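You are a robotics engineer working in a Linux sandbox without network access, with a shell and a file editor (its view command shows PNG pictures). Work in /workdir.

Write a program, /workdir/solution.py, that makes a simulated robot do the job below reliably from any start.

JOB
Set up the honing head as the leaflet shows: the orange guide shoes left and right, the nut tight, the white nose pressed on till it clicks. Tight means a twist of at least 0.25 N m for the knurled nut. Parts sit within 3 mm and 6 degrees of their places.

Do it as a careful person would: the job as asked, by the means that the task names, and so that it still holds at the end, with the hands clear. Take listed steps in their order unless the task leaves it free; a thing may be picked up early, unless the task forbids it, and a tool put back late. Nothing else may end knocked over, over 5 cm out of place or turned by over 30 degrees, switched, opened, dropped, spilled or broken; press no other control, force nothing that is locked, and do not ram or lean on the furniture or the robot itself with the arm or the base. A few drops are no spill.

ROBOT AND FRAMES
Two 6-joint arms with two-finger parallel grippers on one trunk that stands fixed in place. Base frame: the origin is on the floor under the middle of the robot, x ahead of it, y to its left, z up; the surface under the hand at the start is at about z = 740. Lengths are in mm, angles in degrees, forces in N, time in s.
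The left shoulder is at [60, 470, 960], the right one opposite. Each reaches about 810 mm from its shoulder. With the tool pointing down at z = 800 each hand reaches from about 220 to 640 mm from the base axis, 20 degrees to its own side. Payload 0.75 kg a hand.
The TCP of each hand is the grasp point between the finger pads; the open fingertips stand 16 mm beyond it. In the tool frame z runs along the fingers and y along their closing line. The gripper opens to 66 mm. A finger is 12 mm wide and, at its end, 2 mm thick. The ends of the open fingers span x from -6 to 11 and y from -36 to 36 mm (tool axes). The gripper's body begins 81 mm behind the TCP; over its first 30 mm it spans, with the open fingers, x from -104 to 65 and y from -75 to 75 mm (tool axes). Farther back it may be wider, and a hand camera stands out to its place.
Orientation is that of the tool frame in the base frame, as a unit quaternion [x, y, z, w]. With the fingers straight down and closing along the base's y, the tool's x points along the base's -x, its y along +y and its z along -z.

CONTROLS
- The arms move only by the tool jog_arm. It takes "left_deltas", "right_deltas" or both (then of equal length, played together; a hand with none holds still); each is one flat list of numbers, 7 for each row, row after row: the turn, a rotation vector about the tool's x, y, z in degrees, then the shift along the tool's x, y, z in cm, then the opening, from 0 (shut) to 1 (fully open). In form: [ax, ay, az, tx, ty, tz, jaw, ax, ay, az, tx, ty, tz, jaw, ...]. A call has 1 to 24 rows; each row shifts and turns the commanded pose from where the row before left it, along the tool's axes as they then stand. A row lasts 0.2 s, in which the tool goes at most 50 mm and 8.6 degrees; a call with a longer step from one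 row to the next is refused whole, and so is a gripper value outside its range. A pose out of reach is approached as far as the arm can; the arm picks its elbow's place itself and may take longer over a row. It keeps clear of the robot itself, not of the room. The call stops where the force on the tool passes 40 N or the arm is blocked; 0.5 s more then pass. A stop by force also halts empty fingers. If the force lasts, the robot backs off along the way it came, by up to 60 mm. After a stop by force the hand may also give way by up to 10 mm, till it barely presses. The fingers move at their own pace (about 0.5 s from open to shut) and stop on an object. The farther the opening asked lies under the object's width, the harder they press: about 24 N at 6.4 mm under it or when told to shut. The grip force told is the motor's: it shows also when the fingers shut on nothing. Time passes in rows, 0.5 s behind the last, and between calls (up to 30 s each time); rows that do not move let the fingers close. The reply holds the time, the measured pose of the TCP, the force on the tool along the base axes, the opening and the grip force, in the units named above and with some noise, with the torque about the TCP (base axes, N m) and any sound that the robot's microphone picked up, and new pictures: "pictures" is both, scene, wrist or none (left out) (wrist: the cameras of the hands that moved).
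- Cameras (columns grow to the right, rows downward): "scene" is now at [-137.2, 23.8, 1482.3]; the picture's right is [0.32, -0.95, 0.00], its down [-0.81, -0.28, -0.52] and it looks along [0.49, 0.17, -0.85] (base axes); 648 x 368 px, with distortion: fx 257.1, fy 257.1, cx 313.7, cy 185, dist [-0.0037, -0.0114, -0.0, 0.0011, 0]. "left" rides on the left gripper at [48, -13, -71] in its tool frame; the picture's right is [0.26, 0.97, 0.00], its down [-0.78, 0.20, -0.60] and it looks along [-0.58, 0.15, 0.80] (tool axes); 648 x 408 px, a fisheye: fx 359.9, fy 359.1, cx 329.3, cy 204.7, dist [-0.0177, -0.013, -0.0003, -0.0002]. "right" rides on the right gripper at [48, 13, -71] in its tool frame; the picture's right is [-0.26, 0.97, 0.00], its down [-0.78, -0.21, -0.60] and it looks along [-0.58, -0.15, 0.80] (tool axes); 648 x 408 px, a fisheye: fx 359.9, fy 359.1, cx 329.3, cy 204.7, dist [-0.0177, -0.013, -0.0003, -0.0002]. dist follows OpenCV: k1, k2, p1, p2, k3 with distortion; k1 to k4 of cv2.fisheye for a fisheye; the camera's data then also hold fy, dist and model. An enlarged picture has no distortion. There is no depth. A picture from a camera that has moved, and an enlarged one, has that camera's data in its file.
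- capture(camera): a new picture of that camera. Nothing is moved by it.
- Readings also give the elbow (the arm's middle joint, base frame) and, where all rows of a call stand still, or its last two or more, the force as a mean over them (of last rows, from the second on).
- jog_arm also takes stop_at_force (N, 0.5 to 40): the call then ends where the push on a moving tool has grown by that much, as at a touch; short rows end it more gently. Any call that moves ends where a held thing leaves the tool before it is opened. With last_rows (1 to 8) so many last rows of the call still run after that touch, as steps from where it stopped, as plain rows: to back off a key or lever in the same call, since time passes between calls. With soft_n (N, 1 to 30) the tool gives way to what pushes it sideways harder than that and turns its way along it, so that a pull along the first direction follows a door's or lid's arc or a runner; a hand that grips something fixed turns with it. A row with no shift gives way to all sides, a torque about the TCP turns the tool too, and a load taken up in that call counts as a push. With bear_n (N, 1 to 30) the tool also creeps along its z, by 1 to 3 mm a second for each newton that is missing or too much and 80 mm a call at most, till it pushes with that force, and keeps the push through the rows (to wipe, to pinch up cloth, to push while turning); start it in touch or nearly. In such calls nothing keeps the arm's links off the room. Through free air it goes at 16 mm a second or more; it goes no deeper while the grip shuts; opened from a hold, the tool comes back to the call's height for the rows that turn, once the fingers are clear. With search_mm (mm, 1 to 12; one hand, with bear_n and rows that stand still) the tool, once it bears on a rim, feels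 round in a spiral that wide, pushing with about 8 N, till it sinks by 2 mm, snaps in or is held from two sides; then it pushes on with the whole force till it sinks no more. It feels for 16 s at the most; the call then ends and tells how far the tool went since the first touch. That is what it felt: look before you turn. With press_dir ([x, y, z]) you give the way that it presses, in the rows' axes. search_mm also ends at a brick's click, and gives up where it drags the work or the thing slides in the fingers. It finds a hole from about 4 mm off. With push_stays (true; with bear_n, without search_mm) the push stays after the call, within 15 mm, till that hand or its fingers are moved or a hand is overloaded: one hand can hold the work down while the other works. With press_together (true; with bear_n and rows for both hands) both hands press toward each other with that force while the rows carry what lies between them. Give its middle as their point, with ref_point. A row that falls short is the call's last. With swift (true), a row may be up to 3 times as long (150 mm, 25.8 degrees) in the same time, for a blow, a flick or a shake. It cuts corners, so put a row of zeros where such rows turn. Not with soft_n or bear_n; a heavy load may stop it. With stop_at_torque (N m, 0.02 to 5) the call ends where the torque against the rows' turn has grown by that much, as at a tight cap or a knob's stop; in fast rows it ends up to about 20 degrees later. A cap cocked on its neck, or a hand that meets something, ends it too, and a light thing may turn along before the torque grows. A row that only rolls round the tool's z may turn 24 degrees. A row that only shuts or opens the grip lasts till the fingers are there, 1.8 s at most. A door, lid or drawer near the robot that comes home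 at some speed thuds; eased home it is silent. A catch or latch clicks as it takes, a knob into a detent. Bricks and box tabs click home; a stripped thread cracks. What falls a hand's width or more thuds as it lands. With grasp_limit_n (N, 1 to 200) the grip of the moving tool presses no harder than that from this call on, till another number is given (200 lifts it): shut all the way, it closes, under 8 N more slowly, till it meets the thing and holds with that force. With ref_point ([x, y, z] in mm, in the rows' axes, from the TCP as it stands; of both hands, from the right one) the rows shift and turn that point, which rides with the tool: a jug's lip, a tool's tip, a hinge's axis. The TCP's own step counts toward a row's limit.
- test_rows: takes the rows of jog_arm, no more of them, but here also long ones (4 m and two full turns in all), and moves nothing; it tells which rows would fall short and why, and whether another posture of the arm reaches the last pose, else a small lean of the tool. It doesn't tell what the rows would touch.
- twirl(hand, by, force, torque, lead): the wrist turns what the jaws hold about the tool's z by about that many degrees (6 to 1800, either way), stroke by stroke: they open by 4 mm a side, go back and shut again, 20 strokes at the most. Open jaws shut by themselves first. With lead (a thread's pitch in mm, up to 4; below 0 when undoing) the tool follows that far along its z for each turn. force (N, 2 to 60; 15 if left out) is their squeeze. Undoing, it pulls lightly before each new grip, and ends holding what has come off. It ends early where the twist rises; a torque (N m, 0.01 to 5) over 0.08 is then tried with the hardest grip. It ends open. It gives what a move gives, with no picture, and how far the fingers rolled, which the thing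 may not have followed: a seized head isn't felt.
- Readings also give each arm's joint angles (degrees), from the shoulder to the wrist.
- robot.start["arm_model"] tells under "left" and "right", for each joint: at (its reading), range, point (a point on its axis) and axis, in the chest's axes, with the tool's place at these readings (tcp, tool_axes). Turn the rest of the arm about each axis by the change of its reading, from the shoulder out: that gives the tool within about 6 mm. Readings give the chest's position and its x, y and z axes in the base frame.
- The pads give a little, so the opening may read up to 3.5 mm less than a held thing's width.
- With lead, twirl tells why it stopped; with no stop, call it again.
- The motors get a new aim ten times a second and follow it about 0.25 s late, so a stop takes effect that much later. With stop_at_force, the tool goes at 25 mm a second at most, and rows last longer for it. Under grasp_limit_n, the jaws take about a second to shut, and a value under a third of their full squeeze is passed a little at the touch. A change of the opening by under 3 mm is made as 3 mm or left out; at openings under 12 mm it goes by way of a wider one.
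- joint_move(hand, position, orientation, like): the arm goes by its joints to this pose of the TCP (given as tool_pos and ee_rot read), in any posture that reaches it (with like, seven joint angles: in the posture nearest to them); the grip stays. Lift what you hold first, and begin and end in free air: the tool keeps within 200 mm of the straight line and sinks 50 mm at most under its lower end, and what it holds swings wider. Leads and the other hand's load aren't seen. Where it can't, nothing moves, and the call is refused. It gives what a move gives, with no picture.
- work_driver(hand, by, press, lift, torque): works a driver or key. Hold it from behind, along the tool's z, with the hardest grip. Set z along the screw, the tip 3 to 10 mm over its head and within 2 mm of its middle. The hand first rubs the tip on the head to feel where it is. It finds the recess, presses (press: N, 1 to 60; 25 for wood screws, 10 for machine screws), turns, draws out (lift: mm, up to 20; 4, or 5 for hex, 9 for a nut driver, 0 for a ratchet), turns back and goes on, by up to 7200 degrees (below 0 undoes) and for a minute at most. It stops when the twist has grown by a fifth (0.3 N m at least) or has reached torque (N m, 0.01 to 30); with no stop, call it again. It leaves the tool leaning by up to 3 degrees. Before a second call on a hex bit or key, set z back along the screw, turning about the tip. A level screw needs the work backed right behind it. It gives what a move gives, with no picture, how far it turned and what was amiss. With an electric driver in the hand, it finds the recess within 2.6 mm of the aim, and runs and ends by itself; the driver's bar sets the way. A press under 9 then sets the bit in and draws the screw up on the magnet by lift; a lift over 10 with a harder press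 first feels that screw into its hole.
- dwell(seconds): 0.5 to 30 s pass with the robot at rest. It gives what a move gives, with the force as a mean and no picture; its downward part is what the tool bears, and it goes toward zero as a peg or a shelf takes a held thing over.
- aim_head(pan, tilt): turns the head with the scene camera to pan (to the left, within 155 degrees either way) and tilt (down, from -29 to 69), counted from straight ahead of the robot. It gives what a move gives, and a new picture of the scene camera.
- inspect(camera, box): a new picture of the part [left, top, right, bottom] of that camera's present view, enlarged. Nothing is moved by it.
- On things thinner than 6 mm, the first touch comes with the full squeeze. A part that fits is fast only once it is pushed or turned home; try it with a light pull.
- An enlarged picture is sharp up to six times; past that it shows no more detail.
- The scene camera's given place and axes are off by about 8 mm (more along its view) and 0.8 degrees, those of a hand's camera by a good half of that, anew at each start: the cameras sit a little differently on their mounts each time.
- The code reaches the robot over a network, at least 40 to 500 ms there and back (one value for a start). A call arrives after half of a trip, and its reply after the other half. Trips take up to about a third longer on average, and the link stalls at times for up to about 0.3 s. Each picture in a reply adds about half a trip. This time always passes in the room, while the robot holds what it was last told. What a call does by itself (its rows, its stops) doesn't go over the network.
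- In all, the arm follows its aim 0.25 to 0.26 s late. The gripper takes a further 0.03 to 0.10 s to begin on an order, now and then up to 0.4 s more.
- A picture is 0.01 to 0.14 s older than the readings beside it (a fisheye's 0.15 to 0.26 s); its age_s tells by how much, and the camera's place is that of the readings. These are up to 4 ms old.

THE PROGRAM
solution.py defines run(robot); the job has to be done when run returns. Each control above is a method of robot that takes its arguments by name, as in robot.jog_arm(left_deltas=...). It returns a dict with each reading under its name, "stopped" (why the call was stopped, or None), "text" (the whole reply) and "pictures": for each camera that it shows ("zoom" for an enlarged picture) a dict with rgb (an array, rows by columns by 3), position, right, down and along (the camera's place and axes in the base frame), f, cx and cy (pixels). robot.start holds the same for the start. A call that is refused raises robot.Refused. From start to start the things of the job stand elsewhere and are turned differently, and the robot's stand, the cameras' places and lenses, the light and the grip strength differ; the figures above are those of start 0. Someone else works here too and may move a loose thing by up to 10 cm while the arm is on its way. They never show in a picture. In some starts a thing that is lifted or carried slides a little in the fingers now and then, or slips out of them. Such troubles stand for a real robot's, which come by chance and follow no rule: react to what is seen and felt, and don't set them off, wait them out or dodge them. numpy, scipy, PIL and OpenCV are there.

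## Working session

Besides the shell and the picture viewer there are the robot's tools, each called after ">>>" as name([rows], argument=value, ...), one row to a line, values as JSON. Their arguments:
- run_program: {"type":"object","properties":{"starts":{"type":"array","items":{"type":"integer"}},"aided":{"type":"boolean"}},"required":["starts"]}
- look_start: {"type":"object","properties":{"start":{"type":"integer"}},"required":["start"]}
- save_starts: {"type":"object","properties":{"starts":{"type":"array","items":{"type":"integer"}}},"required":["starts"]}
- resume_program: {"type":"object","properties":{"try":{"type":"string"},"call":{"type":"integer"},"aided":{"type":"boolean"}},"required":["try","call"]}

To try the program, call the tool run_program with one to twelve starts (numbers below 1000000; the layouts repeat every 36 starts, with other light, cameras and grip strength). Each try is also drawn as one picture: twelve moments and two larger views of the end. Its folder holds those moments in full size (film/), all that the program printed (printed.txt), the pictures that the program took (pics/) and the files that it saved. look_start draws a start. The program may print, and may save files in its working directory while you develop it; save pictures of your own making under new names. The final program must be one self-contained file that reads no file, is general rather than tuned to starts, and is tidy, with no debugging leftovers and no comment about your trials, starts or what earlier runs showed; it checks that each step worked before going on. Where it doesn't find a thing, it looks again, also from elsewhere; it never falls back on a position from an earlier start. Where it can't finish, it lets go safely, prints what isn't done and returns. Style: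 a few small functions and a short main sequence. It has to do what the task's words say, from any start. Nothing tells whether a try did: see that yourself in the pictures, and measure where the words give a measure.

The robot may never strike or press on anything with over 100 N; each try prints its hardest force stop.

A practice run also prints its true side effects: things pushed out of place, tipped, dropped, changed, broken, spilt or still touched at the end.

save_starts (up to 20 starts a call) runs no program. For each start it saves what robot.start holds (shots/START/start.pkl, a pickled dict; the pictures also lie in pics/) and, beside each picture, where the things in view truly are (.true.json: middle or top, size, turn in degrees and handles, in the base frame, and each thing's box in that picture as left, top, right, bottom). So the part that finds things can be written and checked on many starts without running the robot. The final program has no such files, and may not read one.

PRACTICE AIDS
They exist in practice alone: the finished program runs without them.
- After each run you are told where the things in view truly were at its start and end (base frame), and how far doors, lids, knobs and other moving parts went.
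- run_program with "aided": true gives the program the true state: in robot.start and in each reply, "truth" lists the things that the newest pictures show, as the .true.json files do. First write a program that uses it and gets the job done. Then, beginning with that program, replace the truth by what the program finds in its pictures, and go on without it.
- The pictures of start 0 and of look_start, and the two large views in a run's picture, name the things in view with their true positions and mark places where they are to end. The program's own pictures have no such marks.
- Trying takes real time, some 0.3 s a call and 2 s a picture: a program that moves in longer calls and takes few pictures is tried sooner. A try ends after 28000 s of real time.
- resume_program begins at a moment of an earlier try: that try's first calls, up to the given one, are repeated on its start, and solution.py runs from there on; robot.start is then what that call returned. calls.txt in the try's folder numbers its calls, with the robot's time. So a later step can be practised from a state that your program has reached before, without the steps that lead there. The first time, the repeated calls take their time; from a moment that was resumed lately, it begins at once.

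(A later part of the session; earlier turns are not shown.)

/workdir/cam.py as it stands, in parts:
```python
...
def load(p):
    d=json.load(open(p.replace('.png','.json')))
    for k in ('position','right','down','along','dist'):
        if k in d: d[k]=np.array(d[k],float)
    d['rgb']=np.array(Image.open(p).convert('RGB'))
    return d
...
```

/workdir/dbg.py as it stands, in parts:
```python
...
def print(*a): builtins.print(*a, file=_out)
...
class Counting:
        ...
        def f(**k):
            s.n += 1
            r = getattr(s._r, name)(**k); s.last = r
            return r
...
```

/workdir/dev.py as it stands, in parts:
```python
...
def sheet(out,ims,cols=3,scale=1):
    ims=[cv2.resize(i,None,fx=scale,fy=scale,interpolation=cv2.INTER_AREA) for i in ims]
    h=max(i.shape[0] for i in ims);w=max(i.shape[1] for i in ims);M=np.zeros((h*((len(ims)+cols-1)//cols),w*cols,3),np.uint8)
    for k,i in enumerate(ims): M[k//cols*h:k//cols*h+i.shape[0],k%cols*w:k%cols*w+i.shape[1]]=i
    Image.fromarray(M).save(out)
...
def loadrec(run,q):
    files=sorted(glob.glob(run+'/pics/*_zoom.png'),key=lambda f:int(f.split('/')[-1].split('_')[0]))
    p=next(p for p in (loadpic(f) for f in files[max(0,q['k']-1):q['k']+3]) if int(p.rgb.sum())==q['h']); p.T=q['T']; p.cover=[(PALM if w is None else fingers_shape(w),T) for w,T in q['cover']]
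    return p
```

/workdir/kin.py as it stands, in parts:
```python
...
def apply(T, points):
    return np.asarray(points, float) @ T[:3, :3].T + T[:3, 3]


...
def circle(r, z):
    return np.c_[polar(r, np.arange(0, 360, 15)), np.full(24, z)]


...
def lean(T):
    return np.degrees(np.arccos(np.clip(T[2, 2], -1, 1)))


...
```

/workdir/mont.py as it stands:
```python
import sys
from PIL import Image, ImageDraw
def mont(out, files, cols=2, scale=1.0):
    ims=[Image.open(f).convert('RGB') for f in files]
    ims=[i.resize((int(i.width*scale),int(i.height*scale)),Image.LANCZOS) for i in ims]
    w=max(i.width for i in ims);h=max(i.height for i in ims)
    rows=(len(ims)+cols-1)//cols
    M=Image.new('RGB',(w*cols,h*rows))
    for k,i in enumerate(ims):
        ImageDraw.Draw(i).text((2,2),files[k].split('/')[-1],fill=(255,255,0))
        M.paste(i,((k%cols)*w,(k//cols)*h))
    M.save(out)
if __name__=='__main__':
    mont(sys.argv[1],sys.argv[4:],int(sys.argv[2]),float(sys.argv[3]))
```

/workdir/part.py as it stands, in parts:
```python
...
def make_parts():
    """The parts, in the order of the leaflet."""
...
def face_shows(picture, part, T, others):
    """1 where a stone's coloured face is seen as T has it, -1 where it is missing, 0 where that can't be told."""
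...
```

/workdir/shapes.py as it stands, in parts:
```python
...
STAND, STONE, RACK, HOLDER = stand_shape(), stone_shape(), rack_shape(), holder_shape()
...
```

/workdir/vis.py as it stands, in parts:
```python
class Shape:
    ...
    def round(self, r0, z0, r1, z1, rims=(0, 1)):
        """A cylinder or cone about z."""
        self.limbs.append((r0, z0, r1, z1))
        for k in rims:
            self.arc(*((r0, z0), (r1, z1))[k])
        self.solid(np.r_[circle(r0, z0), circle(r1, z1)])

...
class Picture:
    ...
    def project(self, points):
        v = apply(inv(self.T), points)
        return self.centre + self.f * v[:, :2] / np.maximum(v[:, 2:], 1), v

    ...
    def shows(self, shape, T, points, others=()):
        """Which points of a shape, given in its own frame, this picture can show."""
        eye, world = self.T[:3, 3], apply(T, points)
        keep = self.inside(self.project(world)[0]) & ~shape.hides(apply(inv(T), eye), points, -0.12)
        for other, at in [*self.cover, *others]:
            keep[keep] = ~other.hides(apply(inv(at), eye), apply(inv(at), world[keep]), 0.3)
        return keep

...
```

```bash
cd /workdir && cat > v/g1.py <<'EOF'
exec(open('/workdir/dev.py').read())
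exec(open('/workdir/part.py').read())
import os
out=[]
parts=make_parts(); part=parts[3]
for s in (0,5,7,9):
    run=f'runs/027_start{s}'
    files=sorted(glob.glob(run+'/pics/*_zoom.png'),key=lambda f:int(f.split('/')[-1].split('_')[0]))
    sc={int(l.split()[0][1:]):float(l.split()[2][2:]) for l in open(run+'/log.txt') if l.startswith('  L') and ' STONE ' in l}
    for n,score in sc.items():
        d=pickle.load(open(f'{run}/L{n:03d}.pkl','rb')); q=d['pics'][0]
        try: p=loadrec(run,q)
        except StopIteration: continue
        others=[(globals()[a],T) for a,T in d['others']]
        T=d['T']
        out.append((s,n,score,face_shows(p,part,T,others)))
        if out[-1][3]<0: print(out[-1],lean(T).round(),p.background)
pickle.dump(out,open('v/g1.pkl','wb')); print(len(out))
EOF
python3 v/g1.py
```

```text
(0, 80, 0.86, -1) 1.0 [112. 115. 113.]
(0, 125, 0.42, -1) 74.0 [107. 123. 105.]
(0, 131, 0.3, -1) 68.0 [104. 116. 100.]
(0, 137, 0.81, -1) 68.0 [103. 117. 101.]
(0, 143, 0.43, -1) 76.0 [115. 133. 115.]
(0, 149, 0.3, -1) 72.0 [109. 127. 109.]
(0, 155, 0.41, -1) 74.0 [124. 134. 116.]
(5, 54, 0.49, -1) 2.0 [84. 82. 78.]
(5, 61, 0.64, -1) 45.0 [75. 75. 74.]
(5, 65, 0.5, -1) 2.0 [75. 75. 74.]
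(5, 68, 0.37, -1) 2.0 [71. 61. 50.]
(5, 72, 0.36, -1) 10.0 [71. 61. 50.]
(5, 73, 0.26, -1) 23.0 [71. 61. 50.]
(5, 92, 0.5, -1) 4.0 [86. 86. 82.]
(5, 95, 0.47, -1) 5.0 [86. 86. 82.]
(5, 96, 0.5, -1) 16.0 [86. 86. 82.]
(5, 97, 0.56, -1) 28.0 [86. 86. 82.]
(5, 99, 0.38, -1) 33.0 [111. 113. 112.]
(5, 100, 0.34, -1) 5.0 [111. 113. 112.]
(5, 101, 0.28, -1) 13.0 [111. 113. 112.]
(5, 102, 0.36, -1) 32.0 [111. 113. 112.]
(5, 103, 0.38, -1) 45.0 [111. 113. 112.]
(5, 104, 0.42, -1) 53.0 [111. 113. 112.]
(5, 106, 0.57, -1) 29.0 [75. 76. 73.]
(5, 107, 0.5, -1) 7.0 [75. 76. 73.]
(5, 108, 0.51, -1) 18.0 [75. 76. 73.]
(5, 109, 0.57, -1) 29.0 [75. 76. 73.]
(5, 110, 0.7, -1) 42.0 [75. 76. 73.]
(5, 111, 0.71, -1) 52.0 [75. 76. 73.]
(5, 113, 0.43, -1) 53.0 [121. 124. 123.]
(5, 114, 0.35, -1) 25.0 [121. 124. 123.]
(5, 115, 0.39, -1) 41.0 [121. 124. 123.]
(5, 116, 0.37, -1) 50.0 [121. 124. 123.]
(5, 117, 0.49, -1) 63.0 [121. 124. 123.]
(5, 118, 0.24, -1) 78.0 [121. 124. 123.]
(5, 131, 0.41, -1) 13.0 [115. 117. 116.]
(5, 132, 0.36, -1) 4.0 [115. 117. 116.]
(5, 167, 0.28, -1) 7.0 [70. 79. 86.]
(5, 168, 0.65, -1) 18.0 [70. 79. 86.]
(5, 169, 0.43, -1) 8.0 [70. 79. 86.]
(5, 172, 0.3, -1) 34.0 [70. 79. 86.]
(5, 174, 0.28, -1) 20.0 [104. 104. 113.]
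(5, 175, 0.39, -1) 42.0 [104. 104. 113.]
(5, 176, 0.37, -1) 31.0 [104. 104. 113.]
(5, 177, 0.46, -1) 18.0 [104. 104. 113.]
(5, 178, 0.44, -1) 10.0 [104. 104. 113.]
(5, 179, 0.43, -1) 9.0 [104. 104. 113.]
(5, 183, 0.51, -1) 16.0 [ 99.  99. 102.]
(5, 184, 0.54, -1) 39.0 [ 99.  99. 102.]
(5, 185, 0.41, -1) 27.0 [ 99.  99. 102.]
(5, 186, 0.43, -1) 9.0 [ 99.  99. 102.]
(5, 187, 0.55, -1) 5.0 [ 99.  99. 102.]
(5, 188, 0.52, -1) 5.0 [ 99.  99. 102.]
(5, 189, 0.23, -1) 1.0 [105.  96.  85.]
(5, 193, 0.26, -1) 10.0 [105.  96.  85.]
(5, 194, 0.65, -1) 27.0 [105.  96.  85.]
(5, 202, 0.84, -1) 90.0 [114. 116. 117.]
(5, 204, 0.75, -1) 87.0 [108. 110. 111.]
(5, 208, 0.8, -1) 90.0 [95. 96. 97.]
(5, 210, 0.74, -1) 87.0 [124. 126. 127.]
(5, 212, 0.76, -1) 87.0 [111. 113. 114.]
(5, 214, 0.82, -1) 87.0 [123. 125. 126.]
(7, 133, 0.83, -1) 0.0 [142. 140. 139.]
(7, 140, 0.85, -1) 0.0 [134. 133. 130.]
(7, 145, 0.83, -1) 0.0 [143. 141. 139.]
(9, 88, 0.87, -1) 1.0 [ 95. 105.  86.]
(9, 127, 0.87, -1) 2.0 [100. 112.  91.]
(9, 130, 0.82, -1) 0.0 [102. 101.  97.]
(9, 141, 0.84, -1) 1.0 [90. 90. 81.]
(9, 145, 0.83, -1) 3.0 [87. 86. 76.]
(9, 164, 0.23, -1) 25.0 [109. 106. 101.]
(9, 202, 0.82, -1) 1.0 [89. 92. 83.]
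(9, 216, 0.13, -1) 32.0 [126. 125. 120.]
(9, 244, 0.11, -1) 27.0 [118. 117. 112.]
(9, 254, 0.88, -1) 1.0 [102. 108.  89.]
406
```

```bash
cd /workdir && cat > v/g2.py <<'EOF'
exec(open('/workdir/dev.py').read())
exec(open('/workdir/part.py').read())
ims=[]
part=make_parts()[3]
for s,n in ((0,80),(0,137),(5,202),(5,208),(7,133),(9,88),(9,130),(9,141),(9,202),(9,216),(9,254),(7,60)):
    run=f'runs/027_start{s}'
    d=pickle.load(open(f'{run}/L{n:03d}.pkl','rb')); p=loadrec(run,d['pics'][0]); T=d['T']
    others=[(globals()[a],T) for a,T in d['others']]
    im=p.rgb.copy()
    for u in p.project(apply(T,part.skin[p.shows(STONE,T,part.skin,others)]))[0]: cv2.circle(im,tuple(int(a) for a in u),2,(255,0,255),-1)
    cv2.putText(im,f'{s} {n}',(5,30),0,1,(255,255,0),2); ims.append(im)
sheet('v/m.png',ims,4,0.7)
EOF
python3 v/g2.py
```

```text
(no output)
```

View /workdir/v/m.png

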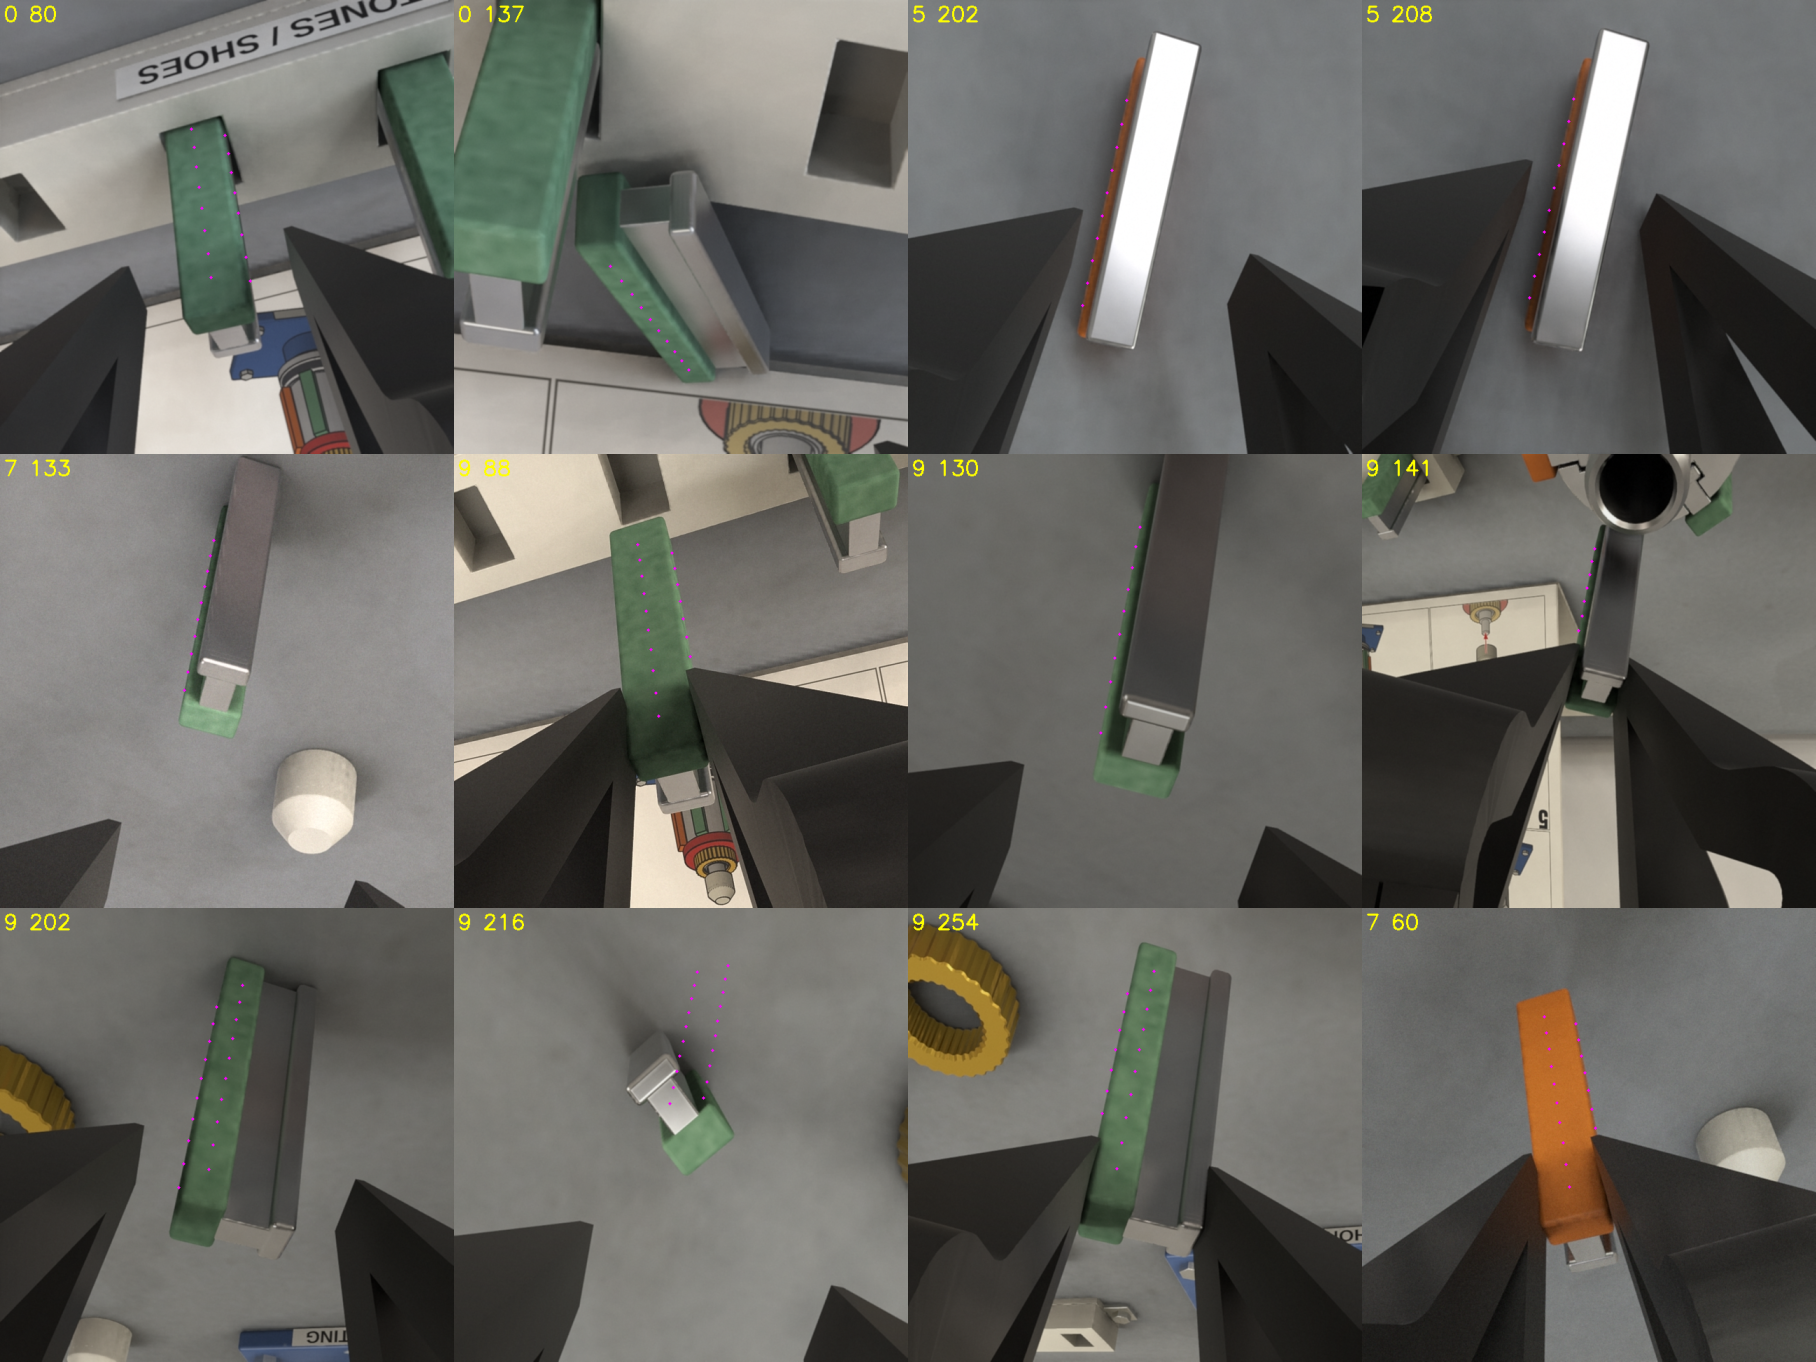

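```bash
cd /workdir && grep -h '^<spot' runs/027_start0/log.txt runs/027_start5/log.txt | cut -c1-120; ls v/*.py; cat v/f2.py 2>/dev/null | head -40; python3 - <<'EOF'
import pickle,glob
for f in sorted(glob.glob('/workdir/runs/026_start*/drops.pkl')):
    D=pickle.load(open(f,'rb')); print(f,len(D),[d['k'] for d in D], D[0].keys())
EOF
```

```text
<spot #307 S82 place [ 581. -225.  740.] sure 1.01 at [ 584. -225.  777.] lean 2 23s
<spot #457 S113 place [ 612. -104.  740.] sure 0.59 at [ 627. -102.  743.] lean 76 21s
<spot #465 S115 place [582. -90. 740.] sure 0.53 at [ 574. -132.  789.] lean 53 21s
<spot #470 S117 place [ 612. -104.  740.] sure 0.55 at [663. -71. 746.] lean 83 21s
<spot #475 S119 place [582. -90. 740.] sure 0.58 at [ 610. -130.  786.] lean 43 22s
<spot #487 S121 place [ 611. -104.  740.] sure 0.82 at [ 626. -108.  751.] lean 74 21s
<spot #495 S123 place [ 611. -104.  740.] sure 0.70 at [ 627. -110.  756.] lean 55 23s
<spot #512 S127 place [ 611. -104.  740.] sure 0.76 at [ 624. -109.  752.] lean 70 23s
<spot #520 S129 place [ 611. -104.  740.] sure 0.69 at [ 628. -109.  758.] lean 55 22s
<spot #537 S133 place [ 612. -105.  740.] sure 0.83 at [ 624. -108.  751.] lean 69 22s
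<spot #545 S135 place [ 612. -105.  740.] sure 0.70 at [ 627. -110.  756.] lean 55 23s
<spot #562 S139 place [ 612. -105.  740.] sure 0.80 at [ 626. -108.  751.] lean 74 21s
<spot #570 S141 place [ 612. -105.  740.] sure 0.57 at [653. -69. 757.] lean 87 21s
<spot #587 S145 place [ 611. -104.  740.] sure 0.82 at [ 624. -108.  751.] lean 70 17s
<spot #595 S147 place [ 611. -104.  740.] sure 0.67 at [659. -70. 754.] lean 95 18s
<spot #612 S151 place [ 612. -104.  740.] sure 0.80 at [ 625. -108.  751.] lean 73 16s
<spot #620 S153 place [ 612. -104.  740.] sure 0.52 at [ 665. -108.  751.] lean 81 19s
<spot #197 S74 place [327. -18. 740.] sure 0.97 at [328. -18. 770.] lean 1 24s
<spot #312 S195 place [321. -27. 740.] sure 1.02 at [330. -19. 750.] lean 94 22s
<spot #371 S203 place [322. -23. 740.] sure 0.89 at [333. -17. 747.] lean 92 22s
<spot #386 S205 place [322. -23. 740.] sure 0.94 at [333. -16. 745.] lean 93 21s
<spot #412 S209 place [322. -24. 740.] sure 0.89 at [333. -17. 746.] lean 92 22s
<spot #430 S211 place [322. -23. 740.] sure 0.90 at [333. -17. 747.] lean 92 21s
<spot #445 S213 place [322. -23. 740.] sure 0.89 at [332. -17. 748.] lean 89 22s
v/f1.py
v/f2.py
v/f3.py
v/g1.py
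v/g2.py
v/p1.py
v/p2.py
v/t.py
exec(open('/workdir/dev.py').read())
BEARING=-40
exec(open('/workdir/cell.py').read())
import time
def tilt(d): return pose(rot([0,np.radians(d),0]),[0,0,0])
def attitudes(part):
    step=480/part.shape.span
    for slope in np.linspace(0,180,2*int(90/(1.5*step))+3):
        if slope>90.1 and part.shape not in (CONE,NOSE): break
        for yaw in np.linspace(0,360,int(360*np.sin(np.radians(slope))/step)+1,endpoint=False):
            for roll in (0,) if part.round else range(0,360,45):
                yield spin(yaw)@tilt(slope)@spin(roll)
def spot(picture,part,place,radius,others,verbose=False):
    shape=part.shape; found=[]
    t=time.process_time()
    for R in attitudes(part):
        R=R@shift(*-shape.middle)
        height=-apply(R,shape.cloud)[:,2].min()
        eye=picture.T[:3,3]
        T=shift(*place)@shift(z=height+4)@R
        found+=candidates(picture,shape,T,np.eye(3,2),radius,count=2)
    found.sort(key=lambda f:-f[1])
    t1=time.process_time()
    fits=[]
    for T,v in found[:150]:
        about=apply(T,shape.middle)
        T2,s=refine([picture],shape,T,T,about,part.belief(T,10,10,20),others,(8,4,2))
        fits.append((T2,s,v))
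    fits.sort(key=lambda f:-f[1])
    out=[]
    for T,s,v in fits[:30]:
        about=apply(T,shape.middle)
        T,s=refine([picture],shape,T,T,about,part.belief(T,10,10,20),others,(3,2,1.5,1))
        n=len(picture.visible(shape,T,others)[0]); cov=picture.cover; picture.cover=[]; n0=len(picture.visible(shape,T)[0]); picture.cover=cov
        out.append((T,s,v,n,n0))
    out.sort(key=lambda f:-f[1]*np.sqrt(f[3]/max(f[4],1)))
    print(len(found),round(t1-t,1),round(time.process_time()-t1,1),[(round(f[1],2),round(float(f[2]),2),f[3],f[4],apply(f[0],shape.middle).round().tolist(),round(lean(f[0]))) for f in out[:3]])
    return out[0]
if __name__=='__main__':
  parts=make_parts()
/workdir/runs/026_start1/drops.pkl 8 [1, 3, 5, 2, 7, 8, 11, 10] dict_keys(['k', 'at', 'truth', 'pics', 'stand', 'rack', 'holder', 'poses'])
/workdir/runs/026_start2/drops.pkl 9 [1, 3, 5, 2, 4, 7, 8, 11, 10] dict_keys(['k', 'at', 'truth', 'pics', 'stand', 'rack', 'holder', 'poses'])
/workdir/runs/026_start4/drops.pkl 9 [1, 3, 5, 2, 4, 7, 8, 11, 10] dict_keys(['k', 'at', 'truth', 'pics', 'stand', 'rack', 'holder', 'poses'])
/workdir/runs/026_start7/drops.pkl 9 [1, 3, 5, 2, 4, 7, 8, 11, 10] dict_keys(['k', 'at', 'truth', 'pics', 'stand', 'rack', 'holder', 'poses'])
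```

```bash
cd /workdir && sed -n '/^MOUNT black ring/,/^MOUNT guide/p' runs/027_start7/log.txt | sed -n '/>thread/,/^At the/p' | cut -c1-190 | head -90
```

```text
>thread #58 black ring
    l #59 at [355.1 290.7 838. ] cmd [-0.7 -0.2 55. ] s [-0.7 -1.  -1.  -1.   1.   1. ] F [-0.6, -0.5, -5.5] -5.5 w 58.7 
    l #60 at [426.2 239.6 853.2] cmd [ 66.3 -57.8  10.8] s [ 1.  1. -1. -1.  1.  1.] F [-7.0, 3.0, -0.2] -0.2 w 58.7 
    l #61 at [478.  183.8 875.6] cmd [ 50.8 -59.3  24.1] s [ 1.  1. -1. -1.  1.  1.] F [-7.4, 5.1, -0.5] -0.5 w 58.7 
    l #62 at [518.5 118.9 895.3] cmd [ 38.8 -66.8  19.8] s [ 1.  1. -1. -1.  1.  1.] F [-10.0, 7.9, -1.2] -1.2 w 58.7 
    l #63 at [539.5  57.6 912.7] cmd [ 17.7 -62.4  18.3] s [ 1.  1. -1. -1.  1.  1.] F [-9.3, 9.8, -1.5] -1.5 w 58.7 
    l #64 at [540.9  56.9 896.9] cmd [  1.4   6.  -20.6] s [-1.  1.  1.  1. -1. -1.] F [2.7, -2.0, 1.6] 2.04 w 58.7 
    r #65 at [ 445.5 -103.3  956. ] cmd [172.3 331.8   8.7] s [ 1.  1. -1.  1.  1. -1.] F [-6.9, -6.0, -1.5] -1.3 w 66.0 
    r #66 at [451.1 -95.  938.9] cmd [  3.1   6.3 -22.5] s [ 1.  1.  1.  1. -1. -1.] F [0.3, 0.8, 2.4] 2.48 w 66.0 
  L17 HEAD s=0.85 r=6 d=[-0.36 -0.79  0.12] w=[-0.3   0.24 -0.2 ] 0.2s
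  L18 BLACK s=0.81 r=5 d=[-0.14  0.08 -0.08] w=[0.03 0.07 0.  ] 0.4s
  L19 HEAD s=0.76 r=5 d=[-0.02  0.19 -0.04] w=[0.1  0.01 0.12] 0.4s
  L20 BLACK s=0.83 r=5 d=[-0.06 -0.16  0.1 ] w=[-0.63  0.02 -0.  ] 0.3s
<watch #68 [ 2.15  1.25 38.57] [-0.57 -0.93] 2s
    l #69 at [540.8  55.5 868.1] cmd [ -2.3  -0.7 -31.8] s [-1.  1.  1.  1. -1. -1.] F [0.3, -1.2, 2.2] 2.12 w 58.7 
  L21 HEAD s=0.77 r=5 d=[ 0.2  -0.04 -0.23] w=[ 0.2  -0.01 -0.02] 0.2s
  L22 BLACK s=0.82 r=5 d=[-0.03  0.    0.01] w=[ 0.25  0.17 -0.  ] 0.4s
  L23 HEAD s=0.75 r=5 d=[ 0.03 -0.16  0.34] w=[ 0.    0.03 -0.01] 0.3s
  L24 BLACK s=0.82 r=5 d=[-0.16 -0.54 -0.16] w=[-0.48 -0.06  0.  ] 0.3s
<watch #71 [ 1.89 -1.77 11.36] [-0.24  0.4 ] 1s
    l #72 at [537.9  58.2 862.2] cmd [-1.7  1.1  6.4] s [-1.  -0.  -0.1  0.8  1.5 -0.9] F [6.0, -7.7, -1.7] -0.79 w 58.7 
    l #73 at [539.7  57.6 860.3] cmd [ -0.9  -3.9 -10.5] s [ 0.5  1.  -0.2 -1.1 -1.2  0.6] F [-2.7, 2.7, 1.9] 1.45 w 58.7 
    l #74 at [540.   57.4 859.3] cmd [-1.1 -1.6 -1.3] s [ 1.   1.  -0.3 -0.8 -0.6  0.9] F [-1.8, 2.6, 1.8] 1.64 w 58.7 
  lower l True calls 3 #74 miss [-0.45 -0.23 -0.4 ] [ 0.  -0.1 -0.1] push 1.64
    l #75 at [539.6  57.9 856.7] cmd [ 0.1 -0.5  0.9] s [ 1.   0.9 -0.8 -0.   0.4  0.4] F [-8.0, 7.3, -0.1] 0.19 w 58.7 
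    l #76 at [538.7  58.3 856.5] cmd [3.  2.2 2.5] s [-0.3  0.9 -1.2  1.   1.  -1. ] F [-7.3, 5.5, -0.6] -0.63 w 58.7 
    l #77 at [539.6  57.3 858.8] cmd [1.4 0.3 0.9] s [-0.7  1.  -1.   1.   1.  -1. ] F [-10.1, 9.1, -0.7] -0.28 w 58.7 
  settle l True calls 3 #77 miss [-0.06 -0.14 -0.18] [-0.2 -0.6 -0. ] q [41. 44. 63. -1. 42.  1.]
    l #78 at [539.7  57.3 857.8] cmd [ 0.2 -0.7 -2.1] s [-0.5  1.1 -1.1  0.7  0.4 -0.8] F [-7.0, 6.0, 0.6] 0.66 w 58.7 
    l #79 at [539.6  57.4 854.5] cmd [ 1.2  0.6 -1.8] s [-1.   1.  -1.1  1.2  0.  -1. ] F [-9.5, 7.4, -0.2] 0.67 w 58.7 
    l #80 at [540.1  56.5 853.8] cmd [ 0.3 -0.3 -2.6] s [-1.   1.  -0.9  0.1  0.  -1. ] F [-9.1, 7.8, 2.5] 1.71 w 58.7 
    l #81 at [540.4  55.9 852.6] cmd [-3.7  0.8  0.8] s [-0.4  0.1  1.1 -1.2  0.9 -0. ] F [7.4, -5.1, 0.9] 1.97 w 58.4 
    l #82 at [539.6  57.  851. ] cmd [-1.6 -0.8  2.5] s [ 0.2 -0.3  1.  -0.5  1.3  0.7] F [4.9, -4.0, -0.7] -1.2 w 58.4 
  lower l True calls 5 #82 miss [-0.02  0.18  0.39] [-0.3 -0.4  0.1] push -1.2
  L25 HEAD s=0.72 r=5 d=[-0.37 -0.21  0.23] w=[ 0.03  0.   -0.05] 0.2s
  L26 BLACK s=0.61 r=5 d=[-0.96  0.54  1.77] w=[ 4.93  4.57 -0.02] 0.3s
  L27 HEAD s=0.71 r=5 d=[-0.02  0.05  0.06] w=[-0.01  0.01 -0.02] 0.3s
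  L28 BLACK s=0.81 r=5 d=[ 0.09 -1.44 -1.04] w=[0.84 1.41 0.06] 0.3s
<watch #84 [-0.08  0.   -5.23] [ 9.88 -7.73] 1s
<thread #84  5s
    l #85 at [539.7  57.2 846.4] cmd [ -1.2   0.1 -15. ] s [ 0.4  0.8  1.1 -1.2 -1.9  0.7] F [2.3, -1.0, 4.8] 4.75 w 58.4 
    l #86 at [540.2  57.  845.5] cmd [ 0.9 -1.4 -5.7] s [ 0.5  1.2  0.4 -0.8 -1.8  0.7] F [-9.4, 8.3, 8.8] 8.37 w 58.4 
    l #87 at [540.3  56.7 844.7] cmd [ 0.3 -0.9 -3.5] s [ 0.6  1.2  0.2 -1.  -1.7  0.6] F [-9.8, 9.5, 10.9] 11.39 w 58.4 
  lower l False calls 3 #87 miss [ -0.48   0.64 -57.53] [-5.2 -5.8  0.4] push 11.39
    l #88 at [539.7  56.9 845.1] cmd [ 0.   0.  16.6] s [ 0.6 -0.4 -1.  -0.4  3.9  0.4] F [-5.0, 4.9, -3.2] -2.81 w 58.4 
    l #89 at [538.1  58.2 844.1] cmd [0. 0. 0.] s [ 0.5 -0.4 -0.9  0.6 -1.2  0.4] F [-7.6, 7.6, -0.7] -1.36 w 66.0 
    l #90 at [536.3  59.7 843.3] cmd [-1.4  1.8  8. ] s [ 0.4 -1.2  0.1  0.1 -1.4  0.1] F [-1.2, -0.7, -2.4] -2.82 w 66.0 
    l #91 at [537.5  58.5 849.1] cmd [ 2.4 -2.1  4.7] s [ 0.3 -0.7 -1.   0.5 -0.5 -0.1] F [-4.1, 3.7, -2.9] -2.71 w 66.0 
    l #92 at [537.4  58.7 850.3] cmd [-2.5 -0.1  5.1] s [ 0.9 -1.2  0.   0.2  0.7  0.1] F [7.0, -4.3, -3.4] -3.59 w 66.0 
    l #93 at [537.2  58.8 854.1] cmd [-0.4  1.   2.3] s [ 0.7 -1.1  0.6  0.6 -0.6 -0.1] F [8.8, -7.3, -2.2] -3.03 w 66.0 
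    l #94 at [537.7  58.  857.2] cmd [ 1.9 -1.8 -1. ] s [ 0.7 -0.2 -0.8  0.6 -1.2 -0.2] F [-4.3, 4.0, -2.5] -2.56 w 66.0 
    l #95 at [537.9  57.9 899.6] cmd [ 0.9  1.5 47.3] s [ 0.2 -1.  -1.   1.   1.  -1. ] F [4.6, -4.0, -2.7] -2.76 w 66.0 
    l #96 at [476.  110.  923.4] cmd [-62.   51.2  17.4] s [ 1.  -1.   1.   1.   1.  -0.9] F [9.0, -7.8, 0.2] -0.53 w 66.0 
  L29 HEAD s=0.68 r=7 d=[ 0.36  1.32 -0.56] w=[-0.08 -0.23  0.19] 0.3s
  L30 HEAD s=0.68 r=5 d=[-0.07  0.03 -0.  ] w=[ 0.01 -0.12  0.04] 0.3s
<height_over_seat #98 black ring None [0. 0. 0.] lean 0.0 4s
At the black ring: the black ring isn't seen on the stand.
>thread #139 black ring
    l #140 at [539.6  62.3 915.1] cmd [-0.1 11.  29.3] s [-1. -1.  1.  1. -1. -1.] F [11.7, -10.6, 0.3] 0.3 w 58.4 
    l #141 at [537.3  58.9 897.7] cmd [ -6.7  -7.4 -34.9] s [ 1.  1.  1.  1. -1. -1.] F [-2.3, 2.5, 1.5] 1.45 w 58.4 
    r #142 at [ 448.  -106.9  956.5] cmd [170.4 331.7   7.4] s [ 1.  1. -1.  1.  1. -1.] F [-6.3, -5.3, -2.6] -1.03 w 66.0 
    r #143 at [452.9 -95.6 938.4] cmd [  0.6   9.9 -23. ] s [ 1.  1.  1.  1. -1. -1.] F [0.2, 0.6, 3.5] 2.42 w 66.0 
  L41 HEAD s=0.85 r=6 d=[-0.09 -0.92  0.47] w=[ 0.11  0.21 -0.05] 0.2s
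  L42 BLACK s=0.83 r=5 d=[-0.05  0.04  0.02] w=[0.05 0.03 0.  ] 0.4s
  L43 HEAD s=0.77 r=5 d=[ 0.15 -0.11 -0.26] w=[-0.01  0.12 -0.02] 0.4s
  L44 BLACK s=0.84 r=5 d=[-0.1  -0.55  0.15] w=[-0.47  0.01  0.  ] 0.3s
<watch #145 [ 0.2   0.59 38.95] [ 0.14 -0.01] 1s
    l #146 at [537.9  58.1 867.8] cmd [ -0.5  -0.2 -32.2] s [ 1.   1.   1.   0.7 -1.   1. ] F [1.7, -1.3, 2.2] 2.07 w 58.4 
  L45 HEAD s=0.79 r=5 d=[-0.16  0.01 -0.15] w=[-0.08 -0.02 -0.14] 0.2s
  L46 BLACK s=0.82 r=5 d=[-0.14  0.08  0.09] w=[0.15 0.13 0.  ] 0.4s
  L47 HEAD s=0.74 r=5 d=[-0.01 -0.07  0.4 ] w=[0.02 0.04 0.01] 0.3s
  L48 BLACK s=0.81 r=5 d=[-0.28 -0.69 -0.19] w=[-0.49 -0.04 -0.  ] 0.3s
<watch #148 [ 1.05 -0.97 10.63] [-0.02 -0.32] 1s
    l #149 at [536.6  58.9 864.5] cmd [-0.7  0.8 -0.3] s [ 0.7  0.7  1.   0.9 -1.1  1. ] F [3.2, -2.3, 2.5] 2.07 w 58.4 
    l #150 at [535.8  58.4 858.9] cmd [ 4.7  3.4 -3.9] s [-1.1  0.9  0.3 -0.3 -1.1 -0.9] F [-4.3, 3.6, 1.6] 0.85 w 58.4 
  lower l True calls 2 #150 miss [1.59 0.54 0.53] [ 0.1 -0.4  0.1] push 0.85
    l #151 at [536.5  57.9 859.2] cmd [ 0.6  0.9 -1.5] s [-1.1  1.   0.6  0.5 -1.  -1. ] F [1.3, -1.7, 1.5] 2.09 w 58.4 
    l #152 at [537.2  58.5 859. ] cmd [0.5 0.6 0.3] s [-1.   0.9  0.7  0.1 -0.4 -0.8] F [-0.9, 0.9, 0.6] 1.15 w 58.4 
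    l #153 at [537.4  58.7 858.7] cmd [-2.5 -2.7  1.5] s [ 0.4  0.7  0.6 -1.2  1.   0.9] F [1.5, -0.9, 0.7] 1.25 w 58.4 
  settle l True calls 3 #153 miss [0.04 0.24 0.55] [ 0.1 -0.3  0. ] q [41. 45. 61. -1. 46. -0.]
    l #154 at [537.6  58.6 857.1] cmd [ 0.1 -1.3 -3.8] s [ 0.7  1.   0.2 -1.3  0.3  1. ] F [-0.4, 1.3, 2.5] 1.95 w 58.4 
    l #155 at [538.3  58.5 856.6] cmd [ 0.  -0.6 -1.4] s [ 0.9  1.1  0.  -0.6  1.1  0.9] F [0.3, 0.3, 2.1] 2.48 w 58.4 
    l #156 at [537.8  58.9 854.4] cmd [2.5 1.8 0.3] s [-0.1  1.  -0.7  0.6  1.2 -0.4] F [-6.0, 4.2, 0.2] 0.42 w 58.4 
    l #157 at [537.8  58.9 854.3] cmd [ 1.1  0.6 -1.6] s [-0.6  1.1 -0.8  1.1  0.2 -1. ] F [-4.9, 4.8, 1.6] 1.88 w 58.4 
    l #158 at [537.4  59.3 849.6] cmd [ 0.7  0.1 -1. ] s [-0.8  0.9 -0.9  1.2 -0.4 -0.9] F [-8.9, 6.0, 0.7] 0.08 w 58.4 
  lower l True calls 5 #158 miss [ 0.02 -0.3   2.34] [-0.2 -0.6 -0.1] push 0.08
  L49 HEAD s=0.77 r=5 d=[0.09 0.1  0.  ] w=[ 0.    0.03 -0.04] 0.3s
  L50 BLACK s=0.84 r=5 d=[-0.1   0.17  0.35] w=[ 0.47  0.43 -0.  ] 0.4s
  L51 HEAD s=0.73 r=5 d=[-0.09  0.26  0.09] w=[ 0.02 -0.01  0.01] 0.3s
  L52 BLACK s=0.81 r=5 d=[-0.23 -1.02  0.35] w=[-0.5   0.06  0.01] 0.3s
```

```bash
cd /workdir && python3 mont.py v/m.png 4 0.7 runs/027_start0/S113.jpg runs/027_start0/S117.jpg runs/027_start0/S121.jpg runs/027_start0/S123.jpg runs/027_start0/L125a.jpg runs/027_start0/L131a.jpg runs/027_start0/L137a.jpg runs/027_start0/S141.jpg; grep -E '^(>pick|  L1[2-5][0-9] |At the)' runs/027_start0/log.txt | tail -40 | cut -c1-170
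```

```text
>pick #350 stone left part [380.2 -44.  769.5] lean 0 hand [380.5 -44.1 788.7] az -120 t 25 low g25 e15
>pick #425 stone right part [583.3 -89.9 773.7] lean 0 hand [577.5 -89.9 792. ] az 0 t 35 low g35 e17
At the stone: stopped in row 4 (right hand): the held thing left the tool; the commanded pose is now the measured one.
At the stone: the hands can't get at the stone.
  L120 RACK s=0.90 r=5 d=[ 0.2  -0.5   0.27] w=[ 0.07 -0.06  0.08] 0.1s
  L122 RACK s=0.87 r=13 d=[-0.71 -1.78 -2.14] w=[ 0.48 -0.46 -0.06] 0.1s
>pick #495 stone right part [ 625.7 -107.7  751. ] lean 74 hand [ 626.2 -108.   750.3] az -3 t 31 low g45 e-5
  L124 RACK s=0.92 r=6 d=[-0.06  0.41  0.41] w=[-0.14 -0.11 -0.17] 0.1s
  L125 STONE s=0.42 r=8 d=[-1.62 -1.64  0.64] w=[10.69  2.63 -2.12] 0.2s
At the stone: the stone isn't where it was.
  L126 RACK s=0.87 r=13 d=[0.11 1.37 1.93] w=[-0.36 -0.14  0.18] 0.1s
  L128 RACK s=0.87 r=13 d=[ 0.09 -1.61 -2.41] w=[0.55 0.12 0.02] 0.1s
>pick #520 stone right part [ 624.4 -108.8  751.5] lean 70 hand [ 624.9 -109.   750.8] az 0 t 26 low g45 e-4
  L130 RACK s=0.92 r=6 d=[-0.12  0.21  0.65] w=[-0.17 -0.01 -0.13] 0.1s
  L131 STONE s=0.30 r=8 d=[-5.06 -2.12  9.06] w=[ 2.67  2.88 -1.23] 0.2s
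At the stone: the stone isn't where it was.
  L132 RACK s=0.91 r=13 d=[-0.47  1.15  1.66] w=[-0.46 -0.09  0.08] 0.1s
  L134 RACK s=0.89 r=13 d=[ 0.36 -0.99 -2.39] w=[ 0.47  0.06 -0.06] 0.1s
>pick #545 stone right part [ 624.2 -107.8  750.9] lean 69 hand [ 624.7 -108.   750.2] az 2 t 26 low g45 e-4
  L136 RACK s=0.93 r=6 d=[-0.    0.    0.57] w=[-0.1   0.05 -0.04] 0.1s
  L137 STONE s=0.81 r=8 d=[-2.26 -4.21  7.12] w=[10.92  5.73 -2.23] 0.2s
At the stone: the stone isn't where it was.
  L138 RACK s=0.90 r=13 d=[0.48 1.07 1.15] w=[-0.16  0.51  0.1 ] 0.1s
  L140 RACK s=0.90 r=13 d=[-0.31 -1.52 -1.71] w=[ 0.28 -0.41 -0.01] 0.1s
>pick #570 stone right part [ 625.8 -107.8  751.1] lean 74 hand [ 626.3 -108.1  750.4] az -4 t 31 low g45 e-5
  L142 RACK s=0.93 r=6 d=[0.02 0.43 0.71] w=[-0.15 -0.02 -0.14] 0.1s
  L143 STONE s=0.43 r=8 d=[-2.63 -1.41  0.63] w=[10.96  0.87 -1.92] 0.2s
At the stone: the stone isn't where it was.
  L144 RACK s=0.86 r=13 d=[0.07 1.19 1.61] w=[-0.22  0.13  0.14] 0.1s
  L146 RACK s=0.88 r=13 d=[-0.06 -1.32 -2.14] w=[ 0.44 -0.13  0.02] 0.1s
>pick #595 stone right part [ 624.5 -107.7  750.8] lean 70 hand [ 625.  -107.9  750. ] az 2 t 26 low g45 e-5
  L148 RACK s=0.93 r=6 d=[-0.1   0.27  0.59] w=[-0.15 -0.03 -0.09] 0.1s
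  L149 STONE s=0.30 r=8 d=[ 0.55  1.15 -0.95] w=[ 1.94 -1.4   2.54] 0.1s
At the stone: the stone isn't where it was.
  L150 RACK s=0.87 r=13 d=[-0.27  1.17  1.66] w=[-0.33 -0.04  0.04] 0.1s
  L152 RACK s=0.87 r=13 d=[ 0.39 -1.28 -2.25] w=[ 0.4  -0.04  0.02] 0.1s
>pick #620 stone right part [ 625.5 -107.9  751. ] lean 73 hand [ 626.  -108.2  750.3] az -3 t 30 low g45 e-4
  L154 RACK s=0.93 r=6 d=[-0.26  0.11  0.38] w=[-0.14  0.07 -0.06] 0.1s
  L155 STONE s=0.41 r=8 d=[-4.06 -1.12  3.01] w=[ 9.89  1.84 -3.07] 0.2s
At the stone: the stone isn't where it was.
```

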